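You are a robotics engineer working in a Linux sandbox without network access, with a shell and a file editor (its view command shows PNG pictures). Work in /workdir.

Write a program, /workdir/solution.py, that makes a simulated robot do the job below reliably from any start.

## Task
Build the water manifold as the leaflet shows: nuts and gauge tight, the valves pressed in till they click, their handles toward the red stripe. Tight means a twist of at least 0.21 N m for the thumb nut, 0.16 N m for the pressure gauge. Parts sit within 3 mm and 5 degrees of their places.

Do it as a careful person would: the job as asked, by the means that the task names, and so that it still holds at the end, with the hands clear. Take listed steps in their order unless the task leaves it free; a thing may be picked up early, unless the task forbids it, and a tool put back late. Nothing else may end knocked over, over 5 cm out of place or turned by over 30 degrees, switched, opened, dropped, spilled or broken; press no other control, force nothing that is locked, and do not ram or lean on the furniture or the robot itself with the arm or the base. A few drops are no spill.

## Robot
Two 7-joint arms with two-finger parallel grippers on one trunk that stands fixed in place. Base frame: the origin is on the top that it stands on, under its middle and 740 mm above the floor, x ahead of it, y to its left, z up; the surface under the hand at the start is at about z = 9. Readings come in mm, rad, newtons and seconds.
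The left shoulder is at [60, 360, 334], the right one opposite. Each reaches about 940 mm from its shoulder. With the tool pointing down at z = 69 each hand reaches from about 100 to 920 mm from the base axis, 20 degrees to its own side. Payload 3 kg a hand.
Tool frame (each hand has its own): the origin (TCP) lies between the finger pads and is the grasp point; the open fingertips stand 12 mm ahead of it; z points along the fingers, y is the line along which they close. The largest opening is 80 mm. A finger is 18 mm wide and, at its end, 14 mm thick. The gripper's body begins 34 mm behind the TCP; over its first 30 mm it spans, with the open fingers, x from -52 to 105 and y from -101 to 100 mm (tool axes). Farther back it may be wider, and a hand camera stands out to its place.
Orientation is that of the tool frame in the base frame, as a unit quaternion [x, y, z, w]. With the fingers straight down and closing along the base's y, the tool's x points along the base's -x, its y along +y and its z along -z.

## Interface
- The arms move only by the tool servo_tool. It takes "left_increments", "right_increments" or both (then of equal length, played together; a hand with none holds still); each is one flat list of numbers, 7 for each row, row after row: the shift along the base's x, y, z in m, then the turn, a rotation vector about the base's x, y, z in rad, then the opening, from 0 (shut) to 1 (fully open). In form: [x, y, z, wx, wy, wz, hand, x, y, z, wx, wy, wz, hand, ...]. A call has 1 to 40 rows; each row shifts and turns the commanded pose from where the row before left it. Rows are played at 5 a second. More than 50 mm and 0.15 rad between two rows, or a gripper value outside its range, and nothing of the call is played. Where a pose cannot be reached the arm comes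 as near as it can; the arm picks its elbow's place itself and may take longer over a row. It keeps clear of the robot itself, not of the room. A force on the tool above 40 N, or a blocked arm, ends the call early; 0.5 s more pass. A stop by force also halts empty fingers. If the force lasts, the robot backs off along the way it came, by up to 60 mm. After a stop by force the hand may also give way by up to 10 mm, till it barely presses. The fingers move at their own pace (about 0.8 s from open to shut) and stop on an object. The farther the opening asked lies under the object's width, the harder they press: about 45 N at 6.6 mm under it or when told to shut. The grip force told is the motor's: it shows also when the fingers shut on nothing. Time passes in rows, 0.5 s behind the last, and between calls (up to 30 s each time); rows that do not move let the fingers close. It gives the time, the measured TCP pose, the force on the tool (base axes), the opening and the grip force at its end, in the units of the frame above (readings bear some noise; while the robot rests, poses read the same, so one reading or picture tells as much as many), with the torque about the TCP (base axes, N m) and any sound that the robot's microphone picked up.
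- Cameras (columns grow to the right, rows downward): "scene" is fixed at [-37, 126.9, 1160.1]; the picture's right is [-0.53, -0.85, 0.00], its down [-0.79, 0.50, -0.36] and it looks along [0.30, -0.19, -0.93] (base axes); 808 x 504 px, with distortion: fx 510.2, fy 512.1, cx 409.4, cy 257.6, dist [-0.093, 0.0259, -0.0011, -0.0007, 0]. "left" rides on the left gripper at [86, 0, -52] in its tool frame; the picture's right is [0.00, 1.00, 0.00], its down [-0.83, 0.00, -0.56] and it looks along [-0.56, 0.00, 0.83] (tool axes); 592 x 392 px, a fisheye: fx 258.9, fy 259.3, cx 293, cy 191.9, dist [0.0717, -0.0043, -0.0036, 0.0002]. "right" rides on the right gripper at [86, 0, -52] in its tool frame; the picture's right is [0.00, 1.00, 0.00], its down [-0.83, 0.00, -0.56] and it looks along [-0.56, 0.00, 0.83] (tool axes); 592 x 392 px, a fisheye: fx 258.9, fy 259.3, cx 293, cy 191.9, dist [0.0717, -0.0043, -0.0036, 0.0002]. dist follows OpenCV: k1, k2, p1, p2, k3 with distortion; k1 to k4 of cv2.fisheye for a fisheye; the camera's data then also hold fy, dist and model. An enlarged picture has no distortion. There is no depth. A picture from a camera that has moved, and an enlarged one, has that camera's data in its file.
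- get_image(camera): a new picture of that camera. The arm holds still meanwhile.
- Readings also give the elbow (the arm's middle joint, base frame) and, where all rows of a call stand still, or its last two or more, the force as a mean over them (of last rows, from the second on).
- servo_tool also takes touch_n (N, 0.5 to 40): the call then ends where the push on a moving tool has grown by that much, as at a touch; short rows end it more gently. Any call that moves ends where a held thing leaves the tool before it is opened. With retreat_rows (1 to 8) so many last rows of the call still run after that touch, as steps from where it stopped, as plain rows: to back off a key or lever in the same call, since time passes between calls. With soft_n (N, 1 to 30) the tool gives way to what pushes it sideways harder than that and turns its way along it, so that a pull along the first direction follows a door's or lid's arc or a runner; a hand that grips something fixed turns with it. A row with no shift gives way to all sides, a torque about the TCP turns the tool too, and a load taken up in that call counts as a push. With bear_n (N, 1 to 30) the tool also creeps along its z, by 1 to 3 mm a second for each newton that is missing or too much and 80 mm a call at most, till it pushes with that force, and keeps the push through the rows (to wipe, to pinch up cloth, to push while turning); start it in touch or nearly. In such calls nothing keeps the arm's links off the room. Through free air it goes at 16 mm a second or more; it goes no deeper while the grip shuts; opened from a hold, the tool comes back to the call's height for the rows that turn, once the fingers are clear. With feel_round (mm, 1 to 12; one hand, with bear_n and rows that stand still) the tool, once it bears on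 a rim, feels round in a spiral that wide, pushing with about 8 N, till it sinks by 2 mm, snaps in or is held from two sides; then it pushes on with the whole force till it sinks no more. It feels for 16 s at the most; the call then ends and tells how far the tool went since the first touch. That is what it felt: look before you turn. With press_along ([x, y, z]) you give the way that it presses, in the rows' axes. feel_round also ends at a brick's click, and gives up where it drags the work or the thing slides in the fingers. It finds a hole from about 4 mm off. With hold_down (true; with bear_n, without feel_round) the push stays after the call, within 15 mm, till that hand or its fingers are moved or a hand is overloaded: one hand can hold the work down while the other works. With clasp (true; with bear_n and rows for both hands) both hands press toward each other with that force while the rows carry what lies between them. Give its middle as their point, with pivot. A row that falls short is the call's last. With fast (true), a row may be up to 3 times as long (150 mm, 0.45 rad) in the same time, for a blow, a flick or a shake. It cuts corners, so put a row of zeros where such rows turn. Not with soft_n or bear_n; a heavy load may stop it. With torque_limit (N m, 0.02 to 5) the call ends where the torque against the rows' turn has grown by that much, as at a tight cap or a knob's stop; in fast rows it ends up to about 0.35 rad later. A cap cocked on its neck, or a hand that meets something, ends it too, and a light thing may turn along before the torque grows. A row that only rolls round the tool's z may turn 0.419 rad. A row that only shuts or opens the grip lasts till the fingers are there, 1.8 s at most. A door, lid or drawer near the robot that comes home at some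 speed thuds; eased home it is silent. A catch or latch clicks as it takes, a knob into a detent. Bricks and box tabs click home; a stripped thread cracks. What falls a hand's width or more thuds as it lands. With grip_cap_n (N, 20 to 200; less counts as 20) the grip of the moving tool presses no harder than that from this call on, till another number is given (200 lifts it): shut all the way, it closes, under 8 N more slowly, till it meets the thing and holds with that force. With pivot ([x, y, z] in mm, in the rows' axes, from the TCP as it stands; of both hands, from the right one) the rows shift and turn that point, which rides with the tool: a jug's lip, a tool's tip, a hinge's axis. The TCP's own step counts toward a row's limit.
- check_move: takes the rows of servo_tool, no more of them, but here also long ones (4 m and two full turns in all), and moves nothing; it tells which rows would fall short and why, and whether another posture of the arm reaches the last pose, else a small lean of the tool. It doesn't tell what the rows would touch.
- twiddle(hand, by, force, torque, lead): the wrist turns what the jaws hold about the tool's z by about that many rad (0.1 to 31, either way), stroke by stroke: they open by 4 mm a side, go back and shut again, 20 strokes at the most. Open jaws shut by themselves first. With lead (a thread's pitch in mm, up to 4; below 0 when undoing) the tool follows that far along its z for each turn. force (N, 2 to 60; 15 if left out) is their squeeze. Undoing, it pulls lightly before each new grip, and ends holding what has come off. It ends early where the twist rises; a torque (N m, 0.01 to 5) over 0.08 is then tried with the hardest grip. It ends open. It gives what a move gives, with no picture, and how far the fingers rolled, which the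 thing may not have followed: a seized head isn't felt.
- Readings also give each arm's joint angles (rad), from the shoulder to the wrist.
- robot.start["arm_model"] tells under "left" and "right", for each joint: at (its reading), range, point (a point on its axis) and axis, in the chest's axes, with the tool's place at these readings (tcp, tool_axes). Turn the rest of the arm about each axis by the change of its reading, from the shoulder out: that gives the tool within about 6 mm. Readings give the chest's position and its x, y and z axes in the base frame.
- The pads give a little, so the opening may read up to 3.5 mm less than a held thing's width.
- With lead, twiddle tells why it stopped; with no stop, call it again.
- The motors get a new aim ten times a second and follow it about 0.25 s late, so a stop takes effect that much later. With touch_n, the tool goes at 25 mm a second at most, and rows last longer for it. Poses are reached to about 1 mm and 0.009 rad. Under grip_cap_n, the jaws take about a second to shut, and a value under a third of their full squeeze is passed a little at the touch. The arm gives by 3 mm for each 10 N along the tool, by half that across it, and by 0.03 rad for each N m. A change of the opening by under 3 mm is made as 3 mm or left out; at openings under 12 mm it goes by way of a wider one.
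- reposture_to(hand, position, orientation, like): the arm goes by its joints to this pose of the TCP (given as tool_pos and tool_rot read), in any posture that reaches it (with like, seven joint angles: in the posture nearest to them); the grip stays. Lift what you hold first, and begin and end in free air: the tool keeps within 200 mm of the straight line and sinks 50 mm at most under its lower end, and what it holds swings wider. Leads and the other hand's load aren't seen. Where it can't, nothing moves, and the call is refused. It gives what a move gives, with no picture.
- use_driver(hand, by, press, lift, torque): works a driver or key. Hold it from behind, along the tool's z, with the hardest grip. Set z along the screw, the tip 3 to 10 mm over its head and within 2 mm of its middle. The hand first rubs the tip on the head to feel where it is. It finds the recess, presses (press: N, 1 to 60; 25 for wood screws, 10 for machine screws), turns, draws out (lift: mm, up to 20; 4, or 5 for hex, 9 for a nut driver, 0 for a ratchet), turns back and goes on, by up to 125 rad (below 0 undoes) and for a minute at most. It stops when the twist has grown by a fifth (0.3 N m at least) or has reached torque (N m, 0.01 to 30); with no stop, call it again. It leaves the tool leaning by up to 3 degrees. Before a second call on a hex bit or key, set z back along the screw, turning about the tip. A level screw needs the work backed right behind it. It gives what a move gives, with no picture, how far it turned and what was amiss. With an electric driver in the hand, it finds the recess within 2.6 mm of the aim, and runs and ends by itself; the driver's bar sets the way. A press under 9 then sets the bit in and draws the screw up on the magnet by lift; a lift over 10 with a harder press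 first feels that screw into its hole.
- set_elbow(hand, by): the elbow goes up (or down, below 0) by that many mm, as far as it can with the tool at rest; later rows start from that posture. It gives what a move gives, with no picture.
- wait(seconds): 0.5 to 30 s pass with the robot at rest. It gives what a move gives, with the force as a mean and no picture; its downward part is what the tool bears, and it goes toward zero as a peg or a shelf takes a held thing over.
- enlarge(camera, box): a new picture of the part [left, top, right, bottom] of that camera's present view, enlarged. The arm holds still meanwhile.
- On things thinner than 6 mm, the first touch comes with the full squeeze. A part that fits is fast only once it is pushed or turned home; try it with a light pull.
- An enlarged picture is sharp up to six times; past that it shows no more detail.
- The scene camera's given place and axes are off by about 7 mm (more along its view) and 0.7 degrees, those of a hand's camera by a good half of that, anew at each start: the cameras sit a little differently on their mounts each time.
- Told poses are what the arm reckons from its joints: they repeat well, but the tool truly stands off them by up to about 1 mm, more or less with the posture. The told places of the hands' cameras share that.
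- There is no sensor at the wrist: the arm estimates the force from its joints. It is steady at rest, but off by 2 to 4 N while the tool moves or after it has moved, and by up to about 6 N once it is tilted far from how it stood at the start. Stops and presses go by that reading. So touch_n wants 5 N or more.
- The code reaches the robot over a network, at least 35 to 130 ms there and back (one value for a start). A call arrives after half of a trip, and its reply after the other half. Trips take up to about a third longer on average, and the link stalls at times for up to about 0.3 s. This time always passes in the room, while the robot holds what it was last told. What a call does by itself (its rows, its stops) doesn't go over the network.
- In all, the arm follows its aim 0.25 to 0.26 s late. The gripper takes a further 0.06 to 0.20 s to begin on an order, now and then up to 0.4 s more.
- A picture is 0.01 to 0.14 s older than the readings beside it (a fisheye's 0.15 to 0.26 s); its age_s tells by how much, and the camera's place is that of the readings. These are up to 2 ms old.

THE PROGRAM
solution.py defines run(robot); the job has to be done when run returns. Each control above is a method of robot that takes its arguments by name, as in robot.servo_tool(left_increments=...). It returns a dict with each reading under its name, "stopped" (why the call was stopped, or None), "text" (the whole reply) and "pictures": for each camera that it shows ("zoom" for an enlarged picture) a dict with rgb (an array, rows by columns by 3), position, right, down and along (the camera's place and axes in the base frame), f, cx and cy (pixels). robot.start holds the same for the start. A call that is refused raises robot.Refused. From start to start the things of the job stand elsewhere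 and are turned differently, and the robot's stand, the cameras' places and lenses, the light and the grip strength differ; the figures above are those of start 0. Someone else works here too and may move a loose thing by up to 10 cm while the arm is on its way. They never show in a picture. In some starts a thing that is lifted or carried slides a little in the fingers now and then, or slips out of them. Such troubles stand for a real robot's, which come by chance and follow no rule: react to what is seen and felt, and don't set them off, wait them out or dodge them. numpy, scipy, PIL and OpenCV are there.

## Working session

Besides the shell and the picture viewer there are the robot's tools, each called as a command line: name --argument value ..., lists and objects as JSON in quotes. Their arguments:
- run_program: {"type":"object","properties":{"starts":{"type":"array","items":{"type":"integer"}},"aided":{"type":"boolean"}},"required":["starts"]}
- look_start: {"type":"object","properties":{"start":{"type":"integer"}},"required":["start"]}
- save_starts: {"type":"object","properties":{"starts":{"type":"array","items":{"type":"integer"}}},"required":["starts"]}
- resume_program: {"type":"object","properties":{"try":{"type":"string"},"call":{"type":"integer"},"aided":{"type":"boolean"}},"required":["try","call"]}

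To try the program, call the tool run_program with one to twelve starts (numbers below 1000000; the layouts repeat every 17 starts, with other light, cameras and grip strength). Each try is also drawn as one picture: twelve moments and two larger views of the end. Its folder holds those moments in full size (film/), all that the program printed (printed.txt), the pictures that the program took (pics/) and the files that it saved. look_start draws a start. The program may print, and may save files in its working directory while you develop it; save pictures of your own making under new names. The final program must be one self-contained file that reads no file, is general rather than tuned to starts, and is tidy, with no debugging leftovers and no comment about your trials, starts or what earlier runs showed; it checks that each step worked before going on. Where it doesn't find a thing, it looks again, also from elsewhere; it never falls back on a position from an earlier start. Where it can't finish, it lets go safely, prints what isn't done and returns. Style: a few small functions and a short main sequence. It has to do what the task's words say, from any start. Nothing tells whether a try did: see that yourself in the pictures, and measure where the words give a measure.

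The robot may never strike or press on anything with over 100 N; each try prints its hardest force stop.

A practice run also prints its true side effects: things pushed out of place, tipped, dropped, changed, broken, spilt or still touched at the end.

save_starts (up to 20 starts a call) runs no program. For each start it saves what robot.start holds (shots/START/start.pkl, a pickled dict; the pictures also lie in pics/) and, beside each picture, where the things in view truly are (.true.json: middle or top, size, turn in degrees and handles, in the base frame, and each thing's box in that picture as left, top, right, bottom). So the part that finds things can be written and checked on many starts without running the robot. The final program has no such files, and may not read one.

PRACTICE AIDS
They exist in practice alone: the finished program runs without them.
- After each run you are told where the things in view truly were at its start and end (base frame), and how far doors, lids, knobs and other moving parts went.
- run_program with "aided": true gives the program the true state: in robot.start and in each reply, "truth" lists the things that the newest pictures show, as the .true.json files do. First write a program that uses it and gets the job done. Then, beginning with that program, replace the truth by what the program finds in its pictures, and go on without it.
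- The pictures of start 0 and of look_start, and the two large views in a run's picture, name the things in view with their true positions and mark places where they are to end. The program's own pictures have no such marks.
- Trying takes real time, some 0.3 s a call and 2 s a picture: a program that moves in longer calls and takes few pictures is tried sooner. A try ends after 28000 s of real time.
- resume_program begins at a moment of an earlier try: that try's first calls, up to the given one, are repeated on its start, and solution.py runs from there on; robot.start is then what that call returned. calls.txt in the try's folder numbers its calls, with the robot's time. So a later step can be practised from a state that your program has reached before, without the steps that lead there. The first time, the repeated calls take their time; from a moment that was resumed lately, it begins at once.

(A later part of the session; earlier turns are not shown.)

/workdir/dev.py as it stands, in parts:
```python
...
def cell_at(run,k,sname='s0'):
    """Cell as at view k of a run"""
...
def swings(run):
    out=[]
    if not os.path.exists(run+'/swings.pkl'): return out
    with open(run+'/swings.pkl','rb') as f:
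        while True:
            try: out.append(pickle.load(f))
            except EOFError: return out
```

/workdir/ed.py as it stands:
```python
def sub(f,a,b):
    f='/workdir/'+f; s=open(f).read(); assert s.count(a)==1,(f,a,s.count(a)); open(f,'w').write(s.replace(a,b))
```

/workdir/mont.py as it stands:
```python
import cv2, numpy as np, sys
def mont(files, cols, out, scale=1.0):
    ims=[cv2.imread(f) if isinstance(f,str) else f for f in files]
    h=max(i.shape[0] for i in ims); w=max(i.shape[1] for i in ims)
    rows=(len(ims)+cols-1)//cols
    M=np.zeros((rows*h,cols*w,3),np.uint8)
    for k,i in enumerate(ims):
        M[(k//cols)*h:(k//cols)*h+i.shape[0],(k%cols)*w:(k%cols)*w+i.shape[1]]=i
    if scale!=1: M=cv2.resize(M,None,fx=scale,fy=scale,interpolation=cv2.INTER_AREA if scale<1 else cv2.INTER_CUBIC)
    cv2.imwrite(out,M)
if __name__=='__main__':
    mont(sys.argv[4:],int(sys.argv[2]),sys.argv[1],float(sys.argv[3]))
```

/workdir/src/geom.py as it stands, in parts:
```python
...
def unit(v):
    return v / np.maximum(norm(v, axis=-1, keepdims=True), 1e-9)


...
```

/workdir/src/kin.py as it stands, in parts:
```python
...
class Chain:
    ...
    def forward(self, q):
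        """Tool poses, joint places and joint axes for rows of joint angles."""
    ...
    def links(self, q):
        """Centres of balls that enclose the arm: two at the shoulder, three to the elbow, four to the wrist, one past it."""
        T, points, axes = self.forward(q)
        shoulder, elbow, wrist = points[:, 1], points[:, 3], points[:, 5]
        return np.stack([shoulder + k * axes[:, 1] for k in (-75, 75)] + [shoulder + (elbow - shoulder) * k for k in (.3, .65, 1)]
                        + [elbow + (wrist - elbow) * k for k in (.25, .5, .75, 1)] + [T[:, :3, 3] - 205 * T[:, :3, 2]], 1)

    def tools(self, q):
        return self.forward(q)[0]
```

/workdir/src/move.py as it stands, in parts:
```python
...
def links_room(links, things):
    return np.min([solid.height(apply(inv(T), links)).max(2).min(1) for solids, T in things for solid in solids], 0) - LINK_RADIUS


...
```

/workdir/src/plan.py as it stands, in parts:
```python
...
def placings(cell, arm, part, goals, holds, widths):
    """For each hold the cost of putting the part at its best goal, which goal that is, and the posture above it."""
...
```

```bash
cd /workdir && grep -H "leant\|hardest\|blocked" runs/02[4-9]_*/log.txt runs/03[04]_*/log.txt | sed 's/  */ /g' | cut -c1-300; cat runs/029_*/log.txt runs/03[04]_*/log.txt | grep -v "^  #" | sed -n 's/.* gap [0-9.]* //p' | sed 's/[0-9.-]\+/N/g; s/left\|right/H/g' | tr '|' '\n' | sed 's/^ //; s/ $//' | cut -c1-150 | sort | uniq -c | sort -rn | head -40
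```

```text
runs/026_start43/log.txt:620 1583s/2161 R servo_ d=[ 13.84 -58.37 1.12] [ 435.3 -122.5 146.2] F [ 0.1 3.7 -3.5] gap 78.6 the right forearm leant on something, up to 14 N | stopped in row 6 (right hand): the arm was blocked (forearm on something outside); the commanded pose is now the measured one
runs/026_start43/log.txt:623 1588s/2172 R servo_ d=[0. 0. 0.] [ 435.3 -122.7 146.5] F [-0.3 3.1 -2.9] gap 34.5 the right forearm leant on something, up to 14 N
runs/026_start43/log.txt:624 1591s/2175 R repost [ 459.4 -359.8 398.2] F [1.3 1. 1.1] gap 34.5 the right forearm leant on something, up to 5 N
runs/027_start62/log.txt:570 1392s/1583 R repost [ 195.6 -157.8 919.4] F [1.7 0.9 1.4] gap 26.6 the right forearm leant on something, up to 41 N | hardest press of base, trunk or arm so far: 36 N | stopped (right hand): the arm was blocked (forearm on something outside); the commanded pose is now th
runs/027_start62/log.txt:571 1395s/1585 R servo_ {'touch_n': 12} d=[ 0. 0. 50.] [ 195. -158.1 968.7] F [0.2 1.1 1.5] gap 26.6 hardest press of base, trunk or arm so far: 36 N
runs/027_start62/log.txt:572 1397s/1587 R repost [ 302.6 -317.4 622.5] F [0.4 1. 2.2] gap 26.6 hardest press of base, trunk or arm so far: 36 N
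runs/027_start62/log.txt:573 1400s/1589 L repost [544.9 557.2 240.7] F [0.5 1.3 0.3] gap 30.3 hardest press of base, trunk or arm so far: 36 N
runs/027_start62/log.txt:574 1402s/1590 L repost [649.8 217.5 315.8] F [-0.5 0.8 0. ] gap 30.3 hardest press of base, trunk or arm so far: 36 N
runs/027_start62/log.txt:575 1403s/1592 L repost [638.1 117.8 338.5] F [-1.2 0. 0.4] gap 30.3 hardest press of base, trunk or arm so far: 36 N
runs/027_start62/log.txt:576 1405s/1593 L repost [ 506.3 -122.6 158.4] F [-1.2 1.8 0.3] gap 30.3 hardest press of base, trunk or arm so far: 36 N
runs/027_start62/log.txt:579 1410s/1599 L servo_ d=[0. 0. 0.] [ 506.9 -123.3 158.1] F [-0.7 1.1 0.1] gap 27.4 hardest press of base, trunk or arm so far: 36 N
runs/027_start62/log.txt:580 1413s/1601 L repost [ 516.7 -171.6 76.2] F [0.2 0.9 0.1] gap 27.4 hardest press of base, trunk or arm so far: 36 N
runs/027_start62/log.txt:583 1416s/1604 L servo_ {'touch_n': 8} d=[ -0.52 -0.36 -39.72] [ 515.7 -171.7 35.5] F [-0.6 0.7 1. ] gap 27.4 hardest press of base, trunk or arm so far: 36 N
runs/027_start62/log.txt:584 1417s/1605 L servo_ {'touch_n': 8} d=[ 0.65 -0.02 -19.12] [ 516.7 -171.7 16.9] F [-1. 1. 0.6] gap 27.4 hardest press of base, trunk or arm so far: 36 N
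runs/027_start62/log.txt:585 1419s/1606 L servo_ d=[0. 0. 0.] [ 516.8 -171.6 16.9] F [-1.1 0.4 0.4] gap 14.4 hardest press of base, trunk or arm so far: 36 N
runs/027_start62/log.txt:586 1420s/1607 L servo_ {'touch_n': 15} d=[ 0. 0. 15.] [ 516.1 -171.6 32.1] F [-0.1 0.5 -1.7] gap 14.4 hardest press of base, trunk or arm so far: 36 N
runs/027_start62/log.txt:587 1423s/1610 L servo_ {'touch_n': 20} d=[ 0.26 0.03 60.41] [ 516.6 -171.6 93. ] F [-0.2 0.6 -1.5] gap 14.4 hardest press of base, trunk or arm so far: 36 N
runs/027_start62/log.txt:590 1427s/1615 R servo_ d=[0. 0. 0.] [ 302.6 -317.4 622.4] F [-0.2 2. 0.8] gap 35.5 hardest press of base, trunk or arm so far: 36 N
runs/027_start62/log.txt:591 1429s/1618 L repost [ 353.2 -169.7 234.2] F [ 0.1 1. -1.4] gap 14.4 hardest press of base, trunk or arm so far: 36 N
runs/027_start62/log.txt:592 1432s/1620 L repost [390.6 103. 166.6] F [-1.9 -0.1 -1.1] gap 14.4 hardest press of base, trunk or arm so far: 36 N
runs/027_start62/log.txt:593 1434s/1623 R repost [353.7 -9.8 417.4] F [-0.2 1.2 1.7] gap 35.5 hardest press of base, trunk or arm so far: 36 N
runs/027_start62/log.txt:594 1436s/1624 R repost [414.4 28.2 229.6] F [-0.7 1.2 1.1] gap 35.5 hardest press of base, trunk or arm so far: 36 N
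runs/027_start62/log.txt:599 1440s/1631 R servo_ {'touch_n': 8} d=[ -8.78 28. -27.14] [405.1 56.3 202.6] F [1.8 1.6 1.2] gap 35.5 hardest press of base, trunk or arm so far: 36 N
runs/027_start62/log.txt:600 1442s/1632 R servo_ {'touch_n': 8} d=[ -4.59 15.15 -13.11] [400.7 72.1 189.5] F [-0.5 -0.1 1.5] gap 35.5 hardest press of base, trunk or arm so far: 36 N
runs/027_start62/log.txt:601 1443s/1634 R servo_ d=[0. 0. 0.] [400.9 71.8 189.2] F [-0.1 0.1 1.1] gap 23.3 hardest press of base, trunk or arm so far: 36 N
runs/027_start62/log.txt:602 1444s/1635 L servo_ d=[0. 0. 0.] [390.6 103.1 166.4] F [-1.6 0.1 -0.3] gap 26.3 hardest press of base, trunk or arm so far: 36 N
runs/027_start62/log.txt:603 1446s/1637 L servo_ d=[-18.85 35.68 44.4 ] [372.1 138.6 211.2] F [-1.2 0.6 -0.7] gap 26.3 hardest press of base, trunk or arm so far: 36 N
runs/027_start62/log.txt:606 1450s/1642 L repost [392.4 285. 226.9] F [-0.1 -0.3 0. ] gap 26.3 hardest press of base, trunk or arm so far: 36 N
runs/027_start62/log.txt:607 1452s/1643 L repost [266. 533. 497.9] F [ 0.8 0.5 -0.5] gap 26.3 hardest press of base, trunk or arm so far: 36 N
runs/027_start62/log.txt:608 1455s/1648 R repost [302.1 300.2 207.5] F [ 0.4 -0.2 -0.4] gap 23.3 hardest press of base, trunk or arm so far: 36 N
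runs/027_start62/log.txt:609 1457s/1650 R repost [385.4 345.8 157.3] F [1.4 1.1 1.3] gap 23.3 hardest press of base, trunk or arm so far: 36 N
runs/027_start62/log.txt:612 1461s/1655 R servo_ {'touch_n': 8} d=[ 1.26 0. -32.27] [386.1 345.7 125.1] F [0.2 1.2 1.1] gap 23.3 hardest press of base, trunk or arm so far: 36 N
runs/027_start62/log.txt:615 1463s/1660 R servo_ {'touch_n': 8} d=[-0.21 0.05 -6.63] [386. 345.7 118.4] F [0.5 1. 2.5] gap 23.3 hardest press of base, trunk or arm so far: 36 N
runs/027_start62/log.txt:616 1464s/1663 R servo_ {'touch_n': 6} d=[ -0.11 -0.05 -13.83] [386.1 345.7 113.4] F [0.9 0.8 1.7] gap 23.3 hardest press of base, trunk or arm so far: 36 N | stopped in row 6 (right hand): the force on the tool changed by as much as was asked; the commanded pose now lies on
runs/027_start62/log.txt:617 1473s/1678 R servo_ {'bear_n': 8, 'feel_round': 3, 'press_along': [0, 0, -1]} d=[0. 0. 0.] [385.9 346.3 106.3] F [-0.5 -0.6 3.7] gap 23.3 the right tool went since the first touch: [0.1, 0.6, -5.4] | hardest press of base, trunk or arm so far: 36 N | stopped in row 3 (ri
runs/027_start62/log.txt:618 1478s/1686 R servo_ {'touch_n': 30} d=[ -0.01 -0.65 -20.73] [385.7 345.6 101.7] F [-0.8 -0.1 2.8] gap 23.3 heard: snap | hardest press of base, trunk or arm so far: 36 N | stopped in row 21 (right hand): the force on the tool changed by as much as was asked; the commande
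runs/027_start62/log.txt:619 1479s/1688 R servo_ d=[0. 0. 0.] [385.9 346.1 101.8] F [0.2 0.8 2.5] gap 30.3 hardest press of base, trunk or arm so far: 36 N
runs/027_start62/log.txt:620 1481s/1689 R servo_ d=[ 1.32 0.48 59.98] [387.8 347.3 162.3] F [1.6 1.7 0.6] gap 30.3 hardest press of base, trunk or arm so far: 36 N
runs/027_start62/log.txt:623 1485s/1693 R repost [ 365.6 -103.8 397.8] F [1.7 1.5 3.1] gap 30.3 hardest press of base, trunk or arm so far: 36 N
runs/027_start62/log.txt:624 1487s/1695 L repost [393.9 307.8 209.4] F [0.5 0.7 2.2] gap 26.3 hardest press of base, trunk or arm so far: 36 N
runs/027_start62/log.txt:627 1491s/1699 R repost [ 458.9 -360.2 397.7] F [1. 2.4 0.7] gap 30.3 hardest press of base, trunk or arm so far: 36 N
runs/027_start62/log.txt:628 1492s/1700 L repost [279.1 59. 160.1] F [0.3 0. 1.2] gap 26.3 hardest press of base, trunk or arm so far: 36 N
runs/027_start62/log.txt:631 1496s/1703 L repost [459.3 359.3 398.1] F [-0.7 0.1 -0.1] gap 26.3 hardest press of base, trunk or arm so far: 36 N
runs/027_start62/log.txt:632 1498s/1705 R repost [309.3 65.5 159. ] F [1. 0.5 1.7] gap 30.3 hardest press of base, trunk or arm so far: 36 N
runs/027_start62/log.txt:635 1506s/1715 L servo_ d=[0. 0. 0.] [458.8 360. 398. ] F [-0.5 0.3 -0.1] gap 21.5 hardest press of base, trunk or arm so far: 36 N
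runs/027_start62/log.txt:636 1508s/1716 R repost [ 452.3 -291.2 397.8] F [1.2 1.9 2.3] gap 30.3 hardest press of base, trunk or arm so far: 36 N
runs/027_start62/log.txt:637 1510s/1718 L repost [250.5 69.7 78. ] F [ 0.7 -0.3 0.2] gap 21.5 hardest press of base, trunk or arm so far: 36 N
runs/027_start62/log.txt:640 1514s/1721 L servo_ {'touch_n': 8} d=[ -0.68 10.71 -38.52] [250.2 80.3 39.4] F [ 1.2 -0.4 0.4] gap 21.5 hardest press of base, trunk or arm so far: 36 N
runs/027_start62/log.txt:641 1515s/1722 L servo_ {'touch_n': 8} d=[ -0.57 5.26 -19.03] [250.2 85.5 20. ] F [-0.1 -0.5 0.4] gap 21.5 hardest press of base, trunk or arm so far: 36 N
runs/027_start62/log.txt:642 1516s/1723 L servo_ d=[0. 0. 0.] [250.2 85.6 20. ] F [-0.1 -0.5 0.4] gap 14.4 hardest press of base, trunk or arm so far: 36 N
runs/027_start62/log.txt:643 1518s/1724 L servo_ {'touch_n': 15} d=[ 0. 0. 15.] [250. 85.8 35.7] F [ 0.6 -0.2 -2.1] gap 14.4 hardest press of base, trunk or arm so far: 36 N
runs/027_start62/log.txt:644 1520s/1727 L servo_ {'touch_n': 20} d=[ 1.24 -10.78 58.99] [251.7 74.9 94.6] F [-0.7 0.8 0. ] gap 14.4 hardest press of base, trunk or arm so far: 36 N
runs/027_start62/log.txt:647 1524s/1735 R servo_ d=[0. 0. 0.] [ 452.3 -291.2 397.7] F [1.2 1.8 2.6] gap 35.5 hardest press of base, trunk or arm so far: 36 N
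runs/027_start62/log.txt:648 1528s/1739 L repost [343.6 -73.2 140. ] F [-1.5 0.6 -1.7] gap 14.4 hardest press of base, trunk or arm so far: 36 N
runs/027_start62/log.txt:649 1531s/1742 L repost [ 457.5 -144.5 184.8] F [-2.1 -1.1 -1.2] gap 14.4 hardest press of base, trunk or arm so far: 36 N
runs/027_start62/log.txt:650 1533s/1744 R repost [ 472.7 -209.2 258.9] F [-0.3 1.2 2.6] gap 35.5 hardest press of base, trunk or arm so far: 36 N
runs/027_start62/log.txt:655 1538s/1750 R servo_ {'touch_n': 8} d=[ -4.35 23.44 -31.5 ] [ 468.8 -185.9 227.9] F [1.2 0. 0.2] gap 35.5 hardest press of base, trunk or arm so far: 36 N
runs/027_start62/log.txt:656 1539s/1752 R servo_ {'touch_n': 8} d=[ -3.54 12.15 -16.09] [ 465.8 -173.5 212. ] F [-0.5 0.2 0.5] gap 35.5 hardest press of base, trunk or arm so far: 36 N
runs/027_start62/log.txt:657 1541s/1753 R servo_ d=[0. 0. 0.] [ 465.8 -173.8 211.9] F [ 0. -0.9 0.1] gap 23.3 hardest press of base, trunk or arm so far: 36 N
runs/027_start62/log.txt:658 1542s/1755 L servo_ d=[0. 0. 0.] [ 458. -145. 184.9] F [-2.3 -0.7 -0.6] gap 26.6 hardest press of base, trunk or arm so far: 36 N
runs/027_start62/log.txt:659 1544s/1757 L servo_ d=[-14.11 45.85 36.04] [442.9 -99.5 220.8] F [-1.4 -0.9 -0.2] gap 26.6 hardest press of base, trunk or arm so far: 36 N
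runs/027_start62/log.txt:662 1548s/1762 L repost [509.6 377.3 408.9] F [-0.4 0.5 -1.6] gap 26.6 hardest press of base, trunk or arm so far: 36 N
runs/027_start62/log.txt:663 1550s/1764 L repost [265.8 532.8 498.1] F [-0.7 0. 0.1] gap 26.6 hardest press of base, trunk or arm so far: 36 N
runs/027_start62/log.txt:664 1553s/1767 R repost [646.1 -21.5 372.9] F [ 0.6 0.3 -0.8] gap 23.3 hardest press of base, trunk or arm so far: 36 N
runs/027_start62/log.txt:665 1555s/1770 R repost [383.8 290.7 158.4] F [0.5 1.1 0.4] gap 23.3 hardest press of base, trunk or arm so far: 36 N
runs/027_start62/log.txt:668 1558s/1775 R servo_ {'touch_n': 8} d=[ 1.54 0.04 -32.14] [386.5 290.1 125.7] F [0.6 1.1 2.9] gap 23.3 hardest press of base, trunk or arm so far: 36 N
runs/027_start62/log.txt:671 1560s/1780 R servo_ {'touch_n': 8} d=[-1.14 -0.34 -6.74] [385.2 289.7 118.9] F [0.1 0.2 2.2] gap 23.3 hardest press of base, trunk or arm so far: 36 N
runs/027_start62/log.txt:672 1563s/1784 R servo_ {'touch_n': 6} d=[ 0.16 0.06 -13.74] [385.3 289.7 107.8] F [0.3 1.6 0.5] gap 23.3 hardest press of base, trunk or arm so far: 36 N | stopped in row 7 (right hand): the force on the tool changed by as much as was asked; the commanded pose now lies on t
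runs/027_start62/log.txt:673 1568s/1792 R servo_ {'touch_n': 30} d=[ 0.06 0.06 -21.64] [385.4 290. 101.9] F [-0.6 0.6 2.9] gap 23.3 heard: snap | hardest press of base, trunk or arm so far: 36 N | stopped in row 22 (right hand): the force on the tool changed by as much as was asked; the commanded po
runs/027_start62/log.txt:674 1569s/1794 R servo_ d=[0. 0. 0.] [385.4 289.3 101.9] F [0.8 1.2 1.8] gap 30.3 hardest press of base, trunk or arm so far: 36 N
runs/027_start62/log.txt:675 1571s/1795 R servo_ d=[ 1.44 0.12 59.98] [386.9 289.1 162.1] F [0.3 1.5 0.4] gap 30.3 hardest press of base, trunk or arm so far: 36 N
runs/027_start62/log.txt:678 1575s/1799 R repost [ 405.3 -161. 397.7] F [1. 0.9 1.4] gap 30.3 hardest press of base, trunk or arm so far: 36 N
runs/027_start62/log.txt:679 1578s/1800 L repost [399.3 254.4 209.2] F [0.3 0.5 0.1] gap 26.6 hardest press of base, trunk or arm so far: 36 N
runs/027_start62/log.txt:682 1581s/1805 L repost [191.4 41.1 160.1] F [1.3 0.2 0. ] gap 26.6 hardest press of base, trunk or arm so far: 36 N
runs/027_start62/log.txt:685 1584s/1808 L repost [459. 360. 398.] F [-0.2 -0.8 0.3] gap 26.6 hardest press of base, trunk or arm so far: 36 N
runs/027_start62/log.txt:686 1586s/1809 R repost [214.7 68.4 158.5] F [1.7 1.7 1.7] gap 30.3 hardest press of base, trunk or arm so far: 36 N
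runs/027_start62/log.txt:689 1595s/1826 L servo_ d=[0. 0. 0.] [459.2 359.8 398. ] F [-0.5 -0.4 0.4] gap 26.6 hardest press of base, trunk or arm so far: 36 N
runs/027_start62/log.txt:690 1596s/1827 R repost [ 434.5 -224.3 397.4] F [0.5 1.8 1.1] gap 30.3 hardest press of base, trunk or arm so far: 36 N
runs/027_start62/log.txt:691 1600s/1830 L repost [510. 188. 252.8] F [ 0.9 -0.2 1.2] gap 26.6 hardest press of base, trunk or arm so far: 36 N
runs/027_start62/log.txt:692 1602s/1832 L repost [165.9 41.3 76.4] F [1.3 0.5 0.3] gap 26.6 hardest press of base, trunk or arm so far: 36 N
runs/027_start62/log.txt:695 1606s/1835 L servo_ {'touch_n': 8} d=[ -0.25 0.68 -39.55] [166. 42. 36.5] F [-0.1 1.1 0.9] gap 26.6 hardest press of base, trunk or arm so far: 36 N
runs/027_start62/log.txt:696 1607s/1836 L servo_ {'touch_n': 8} d=[ 0.03 0.15 -19.74] [166.2 42.6 16.9] F [0.5 0.2 1.9] gap 26.6 hardest press of base, trunk or arm so far: 36 N
runs/027_start62/log.txt:697 1608s/1837 L servo_ d=[0. 0. 0.] [166.2 42.6 16.9] F [0.5 0.2 2. ] gap 14.4 hardest press of base, trunk or arm so far: 36 N
runs/027_start62/log.txt:698 1610s/1838 L servo_ {'touch_n': 15} d=[ 0. 0. 15.] [166.1 42.6 32.4] F [ 0.3 -0.5 -0.4] gap 14.4 hardest press of base, trunk or arm so far: 36 N
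runs/027_start62/log.txt:699 1612s/1841 L servo_ {'touch_n': 20} d=[ 0.13 -0.32 60.41] [166.7 42.3 92.8] F [-1.4 1. -2.7] gap 14.4 hardest press of base, trunk or arm so far: 36 N
runs/027_start62/log.txt:702 1616s/1847 R servo_ d=[0. 0. 0.] [ 435.3 -224. 397.5] F [1. 1.4 0.1] gap 35.5 hardest press of base, trunk or arm so far: 36 N
runs/027_start62/log.txt:703 1618s/1850 L repost [373.8 47.8 157.1] F [-0.6 -0.2 0.4] gap 14.4 hardest press of base, trunk or arm so far: 36 N
runs/027_start62/log.txt:704 1620s/1852 L repost [504.2 69.2 284. ] F [ 0.6 -0.4 0.2] gap 14.4 hardest press of base, trunk or arm so far: 36 N
runs/027_start62/log.txt:705 1623s/1855 L repost [391.2 124.6 152.9] F [-0.5 -0.2 -1.5] gap 14.4 hardest press of base, trunk or arm so far: 36 N
runs/027_start62/log.txt:706 1626s/1858 R repost [386.6 38.4 202.8] F [0.8 1. 2.4] gap 35.5 hardest press of base, trunk or arm so far: 36 N
< truncated lines 91-921 >
...6 hardest press of base, trunk or arm so far: 64 N
runs/034_start114/log.txt:808 1996s/3338 R servo_ d=[ -0.02 -15.81 57.88] [289.4 385.4 160.3] F [-3. -0.7 -1.4] gap 43.6 hardest press of base, trunk or arm so far: 64 N
runs/034_start114/log.txt:811 2000s/3343 R repost [ 365.4 -103.6 397.8] F [-0.6 -0.4 -1.2] gap 43.6 hardest press of base, trunk or arm so far: 64 N
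runs/034_start114/log.txt:812 2003s/3346 L repost [329.7 399.2 208.3] F [ 0.8 -1.6 2.2] gap 47.4 hardest press of base, trunk or arm so far: 64 N
runs/034_start114/log.txt:815 2009s/3357 R servo_ d=[0. 0. 0.] [ 365.4 -103.7 397.5] F [-0.3 -0.1 -1.1] gap 46.6 hardest press of base, trunk or arm so far: 64 N
runs/034_start114/log.txt:816 2012s/3360 L repost [197.3 813.4 474.2] F [ 0.2 -1.5 0.9] gap 47.4 hardest press of base, trunk or arm so far: 64 N
runs/034_start114/log.txt:817 2015s/3362 R repost [288.9 386.3 159.7] F [-1.3 -1.1 -0.4] gap 46.6 hardest press of base, trunk or arm so far: 64 N
runs/034_start114/log.txt:819 2017s/3364 R servo_ {'touch_n': 8} d=[ -0.08 10.14 -38.49] [289. 396.1 121.8] F [-1.4 0.9 -0.2] gap 46.6 hardest press of base, trunk or arm so far: 64 N
runs/034_start114/log.txt:820 2019s/3365 R servo_ {'touch_n': 8} d=[ -0.15 5.55 -19.9 ] [288.9 401.9 101.4] F [-0.1 -0.5 -1.1] gap 46.6 hardest press of base, trunk or arm so far: 64 N
runs/034_start114/log.txt:821 2020s/3369 R servo_ d=[0. 0. 0.] [289.2 401.9 101.6] F [-0.4 0.2 -0.5] gap 36.6 hardest press of base, trunk or arm so far: 64 N
runs/034_start114/log.txt:822 2022s/3370 R servo_ d=[0. 0. 0.] [289.2 401.9 101.5] F [-1.1 -0.2 -0.6] gap 43.6 hardest press of base, trunk or arm so far: 64 N
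runs/034_start114/log.txt:823 2024s/3372 R servo_ d=[ -0.1 -15.74 57.9 ] [289. 386. 159.4] F [-0.2 -0.7 -3.2] gap 43.6 hardest press of base, trunk or arm so far: 64 N
runs/034_start114/log.txt:826 2028s/3377 R repost [ 365.2 -104. 397.9] F [-1.3 -1.2 -1.3] gap 43.6 hardest press of base, trunk or arm so far: 64 N
runs/034_start114/log.txt:827 2032s/3380 L repost [329.5 401. 208.8] F [ 0.5 -1.8 1.3] gap 47.4 hardest press of base, trunk or arm so far: 64 N
runs/034_start114/log.txt:830 2036s/3385 R repost [592.1 -76.2 161.2] F [-0.3 0.4 -2.1] gap 43.6 hardest press of base, trunk or arm so far: 64 N
runs/034_start114/log.txt:833 2040s/3390 R repost [ 458.7 -360.1 398.4] F [-2.9 -0.4 -0.5] gap 43.6 hardest press of base, trunk or arm so far: 64 N
runs/034_start114/log.txt:834 2042s/3392 L repost [569.1 -78.8 158.4] F [ 1. -0.4 0. ] gap 47.4 hardest press of base, trunk or arm so far: 64 N
runs/034_start114/log.txt:837 2054s/3412 L servo_ d=[0. 0. 0.] [569.2 -78.6 158.3] F [ 1.1 -0.1 0.3] gap 27.4 hardest press of base, trunk or arm so far: 64 N
runs/034_start114/log.txt:838 2058s/3415 L repost [ 626.9 -120.1 76.7] F [ 0.5 -1.3 0.9] gap 27.4 hardest press of base, trunk or arm so far: 64 N
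runs/034_start114/log.txt:842 2061s/3420 L servo_ {'touch_n': 8} d=[ -0.41 -0.17 -39.54] [ 625.5 -120.4 37.4] F [-0.4 -1.4 1. ] gap 27.4 hardest press of base, trunk or arm so far: 64 N
runs/034_start114/log.txt:843 2063s/3421 L servo_ {'touch_n': 8} d=[ 0.8 -0.09 -20.44] [ 626.8 -120.4 17.3] F [ 0.6 -0.9 0.9] gap 27.4 hardest press of base, trunk or arm so far: 64 N
runs/034_start114/log.txt:844 2064s/3423 L servo_ d=[0. 0. 0.] [ 626.8 -120.3 16.9] F [ 0.7 -1. 1.1] gap 14.5 hardest press of base, trunk or arm so far: 64 N
runs/034_start114/log.txt:845 2066s/3425 L servo_ {'touch_n': 15} d=[ 0. 0. 15.] [ 626.9 -120. 32.5] F [ 1. -1. -0.8] gap 14.5 hardest press of base, trunk or arm so far: 64 N
runs/034_start114/log.txt:846 2069s/3428 L servo_ {'touch_n': 20} d=[-0.16 0.04 60.37] [ 626.8 -119.9 92. ] F [ 1.3 -1.2 0.4] gap 14.5 hardest press of base, trunk or arm so far: 64 N
runs/034_start114/log.txt:849 2074s/3439 R servo_ d=[0. 0. 0.] [ 459.1 -359.7 398.2] F [-3.4 -1.4 -1.3] gap 46.6 hardest press of base, trunk or arm so far: 64 N
runs/034_start114/log.txt:850 2077s/3444 L repost [ 402. -194.3 145.2] F [ 1. -1. -0.3] gap 14.5 hardest press of base, trunk or arm so far: 64 N
runs/034_start114/log.txt:851 2080s/3447 L repost [269.1 -48.4 127.7] F [-0.2 0.5 1.4] gap 14.5 hardest press of base, trunk or arm so far: 64 N
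runs/034_start114/log.txt:852 2082s/3450 R repost [ 315. -121.4 179.2] F [-1. -0.8 -0.8] gap 46.6 hardest press of base, trunk or arm so far: 64 N
runs/034_start114/log.txt:857 2087s/3459 R servo_ {'touch_n': 8} d=[-16.22 29.23 -23.31] [299.3 -92.3 155.9] F [-2.4 -0.6 -0.4] gap 46.6 hardest press of base, trunk or arm so far: 64 N
runs/034_start114/log.txt:858 2089s/3461 R servo_ {'touch_n': 8} d=[ -8.62 14.46 -11.07] [290.2 -77.3 144.4] F [-2.2 -3.9 -0.6] gap 46.6 hardest press of base, trunk or arm so far: 64 N
runs/034_start114/log.txt:859 2090s/3463 R servo_ d=[0. 0. 0.] [290.5 -77.4 144.4] F [-2. -3.7 -1. ] gap 35.8 hardest press of base, trunk or arm so far: 64 N
runs/034_start114/log.txt:860 2092s/3465 L servo_ d=[0. 0. 0.] [269. -48.8 127.7] F [-0.4 -0.2 2.3] gap 26.5 hardest press of base, trunk or arm so far: 64 N
runs/034_start114/log.txt:861 2094s/3467 L servo_ d=[ 1.62 37.69 46.66] [270.4 -10.8 174.7] F [-0.1 -0.5 -0.1] gap 26.5 hardest press of base, trunk or arm so far: 64 N
runs/034_start114/log.txt:864 2099s/3476 L repost [540. 343.1 427.3] F [-0.8 -1.4 1.7] gap 26.5 hardest press of base, trunk or arm so far: 64 N
runs/034_start114/log.txt:865 2101s/3479 L repost [194.9 813.2 474.2] F [ 1.6 -0.3 0.2] gap 26.5 hardest press of base, trunk or arm so far: 64 N
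runs/034_start114/log.txt:866 2104s/3486 R repost [288.3 345.8 157.8] F [-0.9 -1.6 -0.9] gap 35.6 hardest press of base, trunk or arm so far: 64 N
runs/034_start114/log.txt:869 2108s/3494 R servo_ {'touch_n': 8} d=[ 0.34 0.82 -31.42] [288.3 346.1 126.2] F [-1.8 -0.7 -1.6] gap 35.6 hardest press of base, trunk or arm so far: 64 N
runs/034_start114/log.txt:872 2111s/3501 R servo_ {'touch_n': 8} d=[ 0.38 0.18 -7.32] [289.3 346.4 119.1] F [-0.1 -0.4 -2.4] gap 35.6 hardest press of base, trunk or arm so far: 64 N
runs/034_start114/log.txt:873 2112s/3506 R servo_ {'touch_n': 6} d=[ -0.52 -0.22 -14.02] [289. 346.3 112.3] F [ 0.1 1.7 -1.9] gap 35.6 hardest press of base, trunk or arm so far: 64 N | stopped in row 6 (right hand): the force on the tool changed by as much as was asked; the commanded pose now lies 
runs/034_start114/log.txt:874 2120s/3526 R servo_ {'bear_n': 8, 'feel_round': 3, 'press_along': [0, 0, -1]} d=[0. 0. 0.] [289.2 348.3 105.3] F [-0.4 -0.3 -0.4] gap 35.6 the right tool went since the first touch: [0.3, 1.7, -5.7] | hardest press of base, trunk or arm so far: 64 N | stopped in row 3 (
runs/034_start114/log.txt:875 2124s/3539 R servo_ {'touch_n': 30} d=[ -0.42 -2.12 -19.22] [289.2 347.1 101.5] F [-2.3 -1.2 0.1] gap 35.6 heard: snap | hardest press of base, trunk or arm so far: 64 N | stopped in row 20 (right hand): the force on the tool changed by as much as was asked; the command
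runs/034_start114/log.txt:876 2126s/3541 R servo_ d=[0. 0. 0.] [289.2 347.1 101.4] F [-1.6 -0.7 -0.2] gap 42.6 hardest press of base, trunk or arm so far: 64 N
runs/034_start114/log.txt:877 2128s/3542 R servo_ d=[-0.34 0.17 60. ] [289.9 346.8 161.6] F [-2.3 0. -1.2] gap 42.6 hardest press of base, trunk or arm so far: 64 N
runs/034_start114/log.txt:880 2133s/3548 R repost [ 365.6 -103.9 397.9] F [-0.9 -0.5 -2. ] gap 42.6 hardest press of base, trunk or arm so far: 64 N
runs/034_start114/log.txt:881 2136s/3551 L repost [328.6 351.9 209.3] F [-0.9 -1.6 0.6] gap 26.5 hardest press of base, trunk or arm so far: 64 N
runs/034_start114/log.txt:884 2141s/3561 R repost [540.4 7.9 160.6] F [-1.9 -0.1 -0.4] gap 42.6 hardest press of base, trunk or arm so far: 64 N
runs/034_start114/log.txt:887 2145s/3566 R repost [ 452.7 -291.2 398.4] F [-2. -1.4 -1.2] gap 42.6 hardest press of base, trunk or arm so far: 64 N
runs/034_start114/log.txt:888 2147s/3568 L repost [550.3 27.2 158.1] F [ 1.5 -0.8 1. ] gap 26.5 hardest press of base, trunk or arm so far: 64 N
runs/034_start114/log.txt:891 2155s/3581 L servo_ d=[0. 0. 0.] [550.3 27.3 158. ] F [ 1.5 -0.8 1. ] gap 26.5 hardest press of base, trunk or arm so far: 64 N
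runs/034_start114/log.txt:892 2158s/3583 L repost [592.6 9.5 76.7] F [-0.1 -0.7 0.8] gap 26.5 hardest press of base, trunk or arm so far: 64 N
runs/034_start114/log.txt:896 2162s/3587 L servo_ {'touch_n': 8} d=[ 0.11 0.65 -40.29] [592.9 10.6 36.4] F [-0.2 -1.8 0.5] gap 26.5 hardest press of base, trunk or arm so far: 64 N
runs/034_start114/log.txt:897 2164s/3588 L servo_ {'touch_n': 8} d=[ -0.17 -0.34 -19.79] [592.8 10.3 16.1] F [ 1.2 -1.6 0.6] gap 26.5 hardest press of base, trunk or arm so far: 64 N
runs/034_start114/log.txt:898 2165s/3590 L servo_ d=[0. 0. 0.] [593.1 10.4 16.3] F [ 1.4 -1.3 0.9] gap 14.5 hardest press of base, trunk or arm so far: 64 N
runs/034_start114/log.txt:899 2167s/3592 L servo_ {'touch_n': 15} d=[ 0. 0. 15.] [592.9 10.3 31.7] F [ 0.2 -0.9 1. ] gap 14.5 hardest press of base, trunk or arm so far: 64 N
runs/034_start114/log.txt:900 2170s/3595 L servo_ {'touch_n': 20} d=[-0.29 -0.18 60.37] [593. 10.5 91.5] F [ 0.4 -1.8 -0.5] gap 14.5 hardest press of base, trunk or arm so far: 64 N
runs/034_start114/log.txt:903 2176s/3608 R servo_ d=[0. 0. 0.] [ 453.1 -291. 398. ] F [-1.3 -1.6 -1.5] gap 46.6 hardest press of base, trunk or arm so far: 64 N
runs/034_start114/log.txt:904 2179s/3613 L repost [391.2 -72.9 139.9] F [ 0.1 -0.4 -0.7] gap 14.5 hardest press of base, trunk or arm so far: 64 N
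runs/034_start114/log.txt:905 2181s/3616 R repost [ 411.3 -151.1 210.2] F [-2.3 -2.4 -3.2] gap 46.6 hardest press of base, trunk or arm so far: 64 N
runs/034_start114/log.txt:910 2186s/3625 R servo_ {'touch_n': 8} d=[ -5.23 30.33 -24.21] [ 405.5 -120.6 186.7] F [-3.1 0.9 -1.3] gap 46.6 hardest press of base, trunk or arm so far: 64 N
runs/034_start114/log.txt:911 2188s/3627 R servo_ {'touch_n': 8} d=[ -1.85 15.28 -12.81] [ 404.4 -105. 173.6] F [-2.1 -0.5 -2.1] gap 46.6 hardest press of base, trunk or arm so far: 64 N
runs/034_start114/log.txt:912 2189s/3629 R servo_ d=[0. 0. 0.] [ 404.2 -105.2 173.4] F [-1.7 0.2 -2.6] gap 35.4 hardest press of base, trunk or arm so far: 64 N
runs/034_start114/log.txt:913 2191s/3632 L servo_ d=[0. 0. 0.] [391.2 -72.9 139.8] F [ 0. -0.4 0.4] gap 26.5 hardest press of base, trunk or arm so far: 64 N
runs/034_start114/log.txt:914 2193s/3634 L servo_ d=[ 1.62 48.46 35.34] [392.7 -24.4 174.5] F [0. 0.3 0.8] gap 26.5 hardest press of base, trunk or arm so far: 64 N
runs/034_start114/log.txt:917 2197s/3641 L repost [550. 336.7 405.3] F [ 1.6 -1. 0.5] gap 26.5 hardest press of base, trunk or arm so far: 64 N
runs/034_start114/log.txt:918 2199s/3643 L repost [196.6 814.4 474.3] F [ 2.1 0.4 -0.7] gap 26.5 hardest press of base, trunk or arm so far: 64 N
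runs/034_start114/log.txt:919 2204s/3651 R repost [385.1 122.4 239.5] F [ 0.7 0.8 -1.9] gap 35.4 hardest press of base, trunk or arm so far: 64 N
runs/034_start114/log.txt:920 2206s/3653 R repost [287.7 292. 165.7] F [-0.6 -1.6 -1.1] gap 35.4 hardest press of base, trunk or arm so far: 64 N
runs/034_start114/log.txt:923 2209s/3660 R servo_ {'touch_n': 8} d=[ 0.9 1.3 -31.87] [288.7 293.5 133.6] F [-0.9 -0.7 -0.7] gap 35.4 hardest press of base, trunk or arm so far: 64 N
runs/034_start114/log.txt:926 2212s/3668 R servo_ {'touch_n': 8} d=[ 0. -2.28 -6.85] [289.3 291.3 126.5] F [-0.7 0.6 -0.8] gap 35.4 hardest press of base, trunk or arm so far: 64 N
runs/034_start114/log.txt:927 2214s/3673 R servo_ {'touch_n': 6} d=[ -0.6 0.02 -13.45] [288.5 292.4 116.5] F [0. 1. 3.3] gap 35.4 hardest press of base, trunk or arm so far: 64 N
runs/034_start114/log.txt:928 2219s/3686 R servo_ {'touch_n': 30} d=[ 0.2 -1.08 -22.45] [288.8 292.4 109.1] F [ 0.1 0.4 -1.4] gap 35.4 heard: snap | hardest press of base, trunk or arm so far: 64 N | stopped in row 22 (right hand): the force on the tool changed by as much as was asked; the commanded
runs/034_start114/log.txt:929 2220s/3688 R servo_ d=[0. 0. 0.] [288.5 291.3 108.8] F [-1. -0.8 -2.3] gap 42.4 hardest press of base, trunk or arm so far: 64 N
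runs/034_start114/log.txt:930 2222s/3689 R servo_ d=[ 0.22 15.47 57.97] [287.7 306.4 166.7] F [-0.5 0.2 0.2] gap 42.4 hardest press of base, trunk or arm so far: 64 N
runs/034_start114/log.txt:933 2225s/3693 R repost [456.4 238.2 236.9] F [-0.3 -1.3 -0.3] gap 42.4 hardest press of base, trunk or arm so far: 64 N
runs/034_start114/log.txt:934 2227s/3695 L repost [342.8 740.3 473.6] F [2.1 0. 0.6] gap 26.5 hardest press of base, trunk or arm so far: 64 N
runs/034_start114/log.txt:935 2229s/3697 R repost [268.8 254. 209. ] F [-1.4 -0.6 -3. ] gap 42.4 hardest press of base, trunk or arm so far: 64 N
runs/034_start114/log.txt:938 2233s/3702 L repost [343.2 739.6 473.9] F [1.6 0.3 0.9] gap 26.5 hardest press of base, trunk or arm so far: 64 N
runs/034_start114/log.txt:939 2235s/3705 R repost [ 366.3 -104.3 397.9] F [-1.9 -0.9 -0.3] gap 42.4 hardest press of base, trunk or arm so far: 64 N
runs/034_start96/log.txt:147 322s/777 L servo_ {'touch_n': 6} d=[ 0. 0. -146.53] [538.7 670.1 41.6] F [1.8 1.7 2.8] gap 29.4 the left forearm leant on something, up to 21 N | stopped in row 40 (left hand): the force on the tool changed by as much as was asked; the commanded pose now lies on the row'
  14357 
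   5331 N
    823 hardest press of base, trunk or arm so far: N N
    758 stopped in row N (H hand): the force on the tool changed by as much as was asked; the commanded pose now lies on the row's line, as far along as the t
    300 strokes: N
    300 fingers rolled: N
    194 heard: snap
    160 the H tool went since the first touch: [N, N, N]
    151 stopped in row N (H hand): it sank and bears again, or is held from two sides; the commanded pose is now the measured one
    132 stopped: the twist at the wrist rose to the torque asked for
     58 stopped in row N (H hand): the torque grew by the amount asked; the commanded pose is now the measured one
      3 stopped in row N (H hand): the force on the tool passed its limit at N N (the readings are from after the stop); the commanded pose is now the measure
      2 the H forearm leant on something, up to N N
      2 stopped: the force on the tool passed its limit at N N (the readings are from after the stop); the commanded pose is now the measured one
      1 the H upper arm leant on something, up to N N
      1 stopped in row N (H hand): the force on the tool passed its limit at N N (the readings are from after the stop) (hand on the other arm); the commanded
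      1 stopped in row N (H hand): the arm was blocked (upper arm on something outside); the commanded pose is now the measured one
      1 stopped (H hand): the force on the tool passed its limit at N N (the readings are from after the stop); the commanded pose is now the measured one
      1 stopped (H hand): the arm was blocked (forearm on something outside); the commanded pose is now the measured one
```

```bash
cd /workdir
export OMP_NUM_THREADS=1 OPENBLAS_NUM_THREADS=1; grep -H "leant\|passed its limit" runs/029_*/log.txt runs/03[04]_*/log.txt | sed 's/  */ /g; s/hardest press of base, trunk or arm so far//; s/(the readings are from after the stop)//; s/; the commanded.*//; s/log.txt//' | cut -c6-230; cat > a_.py <<'EOF'
from dev import *
run='runs/034_start114'
cell=cell_at(run,33); a=cell.arms[1]
print(cell.fixtures[2][1][:3,3])
for s in swings(run):
  if s['n'] in(129,130,131,132,133,134): print(s['n'],s['arm'],s['ok'],s['q0'],s['q1'],s.get('q2'))
s=[s for s in swings(run) if s['n']==131][0]
q=np.linspace(s['q0'],s['q1'],11); L=a.chain.links(q)
print(np.c_[a.chain.tools(q)[:,:3,3],L[:,4],L[:,8],links_room(L[:,2:],[cell.fixtures[1]]),links_room(L[:,2:],[cell.fixtures[2]]),links_room(L[:,2:],[cell.fixtures[4]])].round())
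EOF
python3 a_.py
```

```text
029_start72/:286 820s/1302 L twiddl {'by': 8.0, 'lead': 1.35, 'torque': 0.33} [ 340.9 -124.5 78. ] F [ 2.2 -1.7 0. ] gap 30.7 stopped: the force on the tool passed its limit at 40 N 
029_start75/:352 959s/1525 L servo_ {'pivot': [-0.755506244348112, -1.0119699612337456, -0.0], 'bear_n': 6, 'torque_limit': 0.2} d=[0. 0. 0.] [385.3 -72.6 104.6] F [0.1 1.4 1.9] gap 49.7 stopped in row 2 (left hand): the forc
029_start79/:453 1149s/1802 R twiddl {'by': 8.0, 'lead': 1.35, 'torque': 0.33} [340.3 174.2 79. ] F [ 0. -0.9 -0.6] gap 30.8 stopped: the force on the tool passed its limit at 40 N 
029_start80/:361 961s/1505 R servo_ {'touch_n': 6} d=[ 0.02 0.29 -9.1 ] [385.9 225.4 101.5] F [ 1.4 -0.4 0.3] gap 50.0 stopped in row 5 (right hand): the force on the tool passed its limit at 40 N 
030_start88/:731 1843s/3058 R servo_ d=[0. 0. 0.] [334.5 -22.7 93.8] F [0.6 1.1 0.4] gap 51.3 stopped in row 1 (right hand): the force on the tool passed its limit at 40 N 
030_start94/:187 394s/867 L repost [495.5 -9.2 235.2] F [-0.1 1.6 -1.2] gap 41.2 stopped (right hand): the force on the tool passed its limit at 52 N 
034_start103/:143 322s/818 R servo_ {'touch_n': 20} d=[ 0.12 10.95 127.82] [ 221.8 -110.9 132.1] F [ 0.4 0. -2.2] gap 30.1 the right upper arm leant on something, up to 37 N | : 34 N | stopped in row 14 (right hand): the arm 
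034_start107/:812 2004s/3200 R servo_ d=[-39.5 -28.65 34.92] [367.3 147.9 191.1] F [ 2.5 -0.5 0.9] gap 78.8 stopped in row 5 (right hand): the force on the tool passed its limit at 47 N  (hand on the other arm)
034_start114/:132 293s/769 R repost [ 322.6 -220. 480.8] F [-1. 0. -0.9] gap 80.0 the right forearm leant on something, up to 114 N | : 64 N | stopped (right hand): the arm was blocked (forearm on something outside)
034_start96/:147 322s/777 L servo_ {'touch_n': 6} d=[ 0. 0. -146.53] [538.7 670.1 41.6] F [1.8 1.7 2.8] gap 29.4 the left forearm leant on something, up to 21 N | stopped in row 40 (left hand): the force on the tool changed b
[ -74.1 1248.4  623.3]
130 right True [ 0.38  0.07 -0.01  2.19 -0.11  1.25 -0.23] [ 0.33 -0.53  0.11  2.44  0.1   1.38 -0.09] [ 0.33 -0.53  0.11  2.44  0.1   1.38 -0.09]
131 right False [ 0.33 -0.53  0.11  2.44  0.1   1.38 -0.09] [ 0.21 -1.1   0.22  2.26 -0.24  1.88  0.03] None
133 right True [ 0.39 -0.73  0.14  2.2  -0.09  1.75  0.04] [ 0.17 -0.8   0.    2.    0.    1.94  0.  ] [ 0.17 -0.8   0.    2.    0.    1.94 -0.  ]
134 left True [ 1.21 -0.8   0.    2.    0.    1.94 -1.51] [ 0.74  0.34  0.15  1.95  0.06  0.71 -0.6 ] [ 0.75  0.34  0.14  1.95  0.07  0.72 -0.6 ]
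[[ 376. -191.  381.  -29. -381.  648.  327. -221.  599.  148. 1320.   41.]
 [ 370. -200.  406.  -46. -384.  642.  312. -224.  622.  151. 1313.   38.]
 [ 362. -211.  430.  -63. -387.  636.  296. -228.  644.  155. 1312.   35.]
 [ 352. -222.  453.  -80. -390.  628.  278. -232.  665.  159. 1315.   32.]
 [ 341. -234.  476.  -96. -392.  619.  258. -236.  685.  162. 1312.   30.]
 [ 328. -246.  498. -112. -393.  610.  237. -240.  704.  144. 1307.   29.]
 [ 313. -258.  520. -128. -394.  599.  214. -243.  721.  130. 1300.   28.]
 [ 297. -270.  540. -143. -394.  588.  189. -246.  736.  133. 1294.   28.]
 [ 278. -283.  559. -157. -394.  576.  164. -249.  750.  136. 1291.   28.]
 [ 258. -295.  577. -171. -393.  563.  137. -251.  762.  128. 1289.   29.]
 [ 235. -307.  594. -184. -392.  549.  109. -253.  771.  118. 1281.   30.]]
```

```bash
cd /workdir && export OMP_NUM_THREADS=1 OPENBLAS_NUM_THREADS=1 && cp -r src bak/src_k2 && python3 - <<'EOF'
from ed import sub
sub('src/kin.py','''        """Centres of balls that enclose the arm: two at the shoulder, three to the elbow, four to the wrist, one past it."""
        T, points, axes = self.forward(q)
        shoulder, elbow, wrist = points[:, 1], points[:, 3], points[:, 5]
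        return np.stack([shoulder + k * axes[:, 1] for k in (-75, 75)] + [shoulder + (elbow - shoulder) * k for k in (.3, .65, 1)]
                        + [elbow + (wrist - elbow) * k for k in (.25, .5, .75, 1)] + [T[:, :3, 3] - 205 * T[:, :3, 2]], 1)
''','''        """Centres of balls that enclose the arm: two at the shoulder, three to the elbow, four to the wrist, then its bulges."""
        T, points, axes = self.forward(q)
        shoulder, elbow, wrist = points[:, 1], points[:, 3], points[:, 5]
        upper, fore = (axes[:, k] * np.sign(self.axis[k] @ (self.point[3] - self.point[end])) for k, end in ((2, 1), (4, 5)))
        inner = np.sign(self.point[0, 1]) * unit(np.cross(elbow - wrist, fore))
        inner = axes[:, 5] * -np.sign(self.point[0, 1]) * self.handed
        return np.stack([*(shoulder + k * axes[:, 1] for k in (-75, 75)), *(shoulder + (elbow - shoulder) * k for k in (.3, .65, 1)),
                         *(elbow + (wrist - elbow) * k for k in (.25, .5, .75, 1)), T[:, :3, 3] - 205 * T[:, :3, 2],
                         shoulder + 200 * upper, elbow - 50 * axes[:, 3], elbow + 50 * axes[:, 3],
                         wrist + 260 * fore, wrist + 100 * fore + 50 * inner, wrist + 65 * inner], 1)
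''')
EOF
cat > a_.py <<'EOF'
from dev import *
cell=cell_at('runs/034_start114',33)
for a in cell.arms:
    T,p,ax=a.chain.forward(np.zeros((1,7))); print(ax[0].round(2).tolist(),p[0].round().tolist())
EOF
python3 a_.py
```

```text
[[0.0, 0.0, -1.0], [0.0, 1.0, 0.0], [-0.0, -0.0, -1.0], [0.0, 1.0, -0.0], [0.0, -0.0, -1.0], [0.0, 1.0, -0.0], [0.0, 0.0, -1.0]] [[60.0, 360.0, 334.0], [60.0, 360.0, 334.0], [60.0, 360.0, 650.0], [143.0, 360.0, 650.0], [60.0, 360.0, 1034.0], [60.0, 360.0, 1034.0], [-28.0, 360.0, 1141.0]]
[[0.0, 0.0, 1.0], [0.0, 1.0, 0.0], [-0.0, -0.0, 1.0], [0.0, 1.0, -0.0], [-0.0, 0.0, 1.0], [0.0, 1.0, -0.0], [-0.0, 0.0, 1.0]] [[60.0, -360.0, 334.0], [60.0, -360.0, 334.0], [60.0, -360.0, 650.0], [142.0, -360.0, 650.0], [60.0, -360.0, 1034.0], [60.0, -360.0, 1034.0], [-28.0, -360.0, 1141.0]]
```

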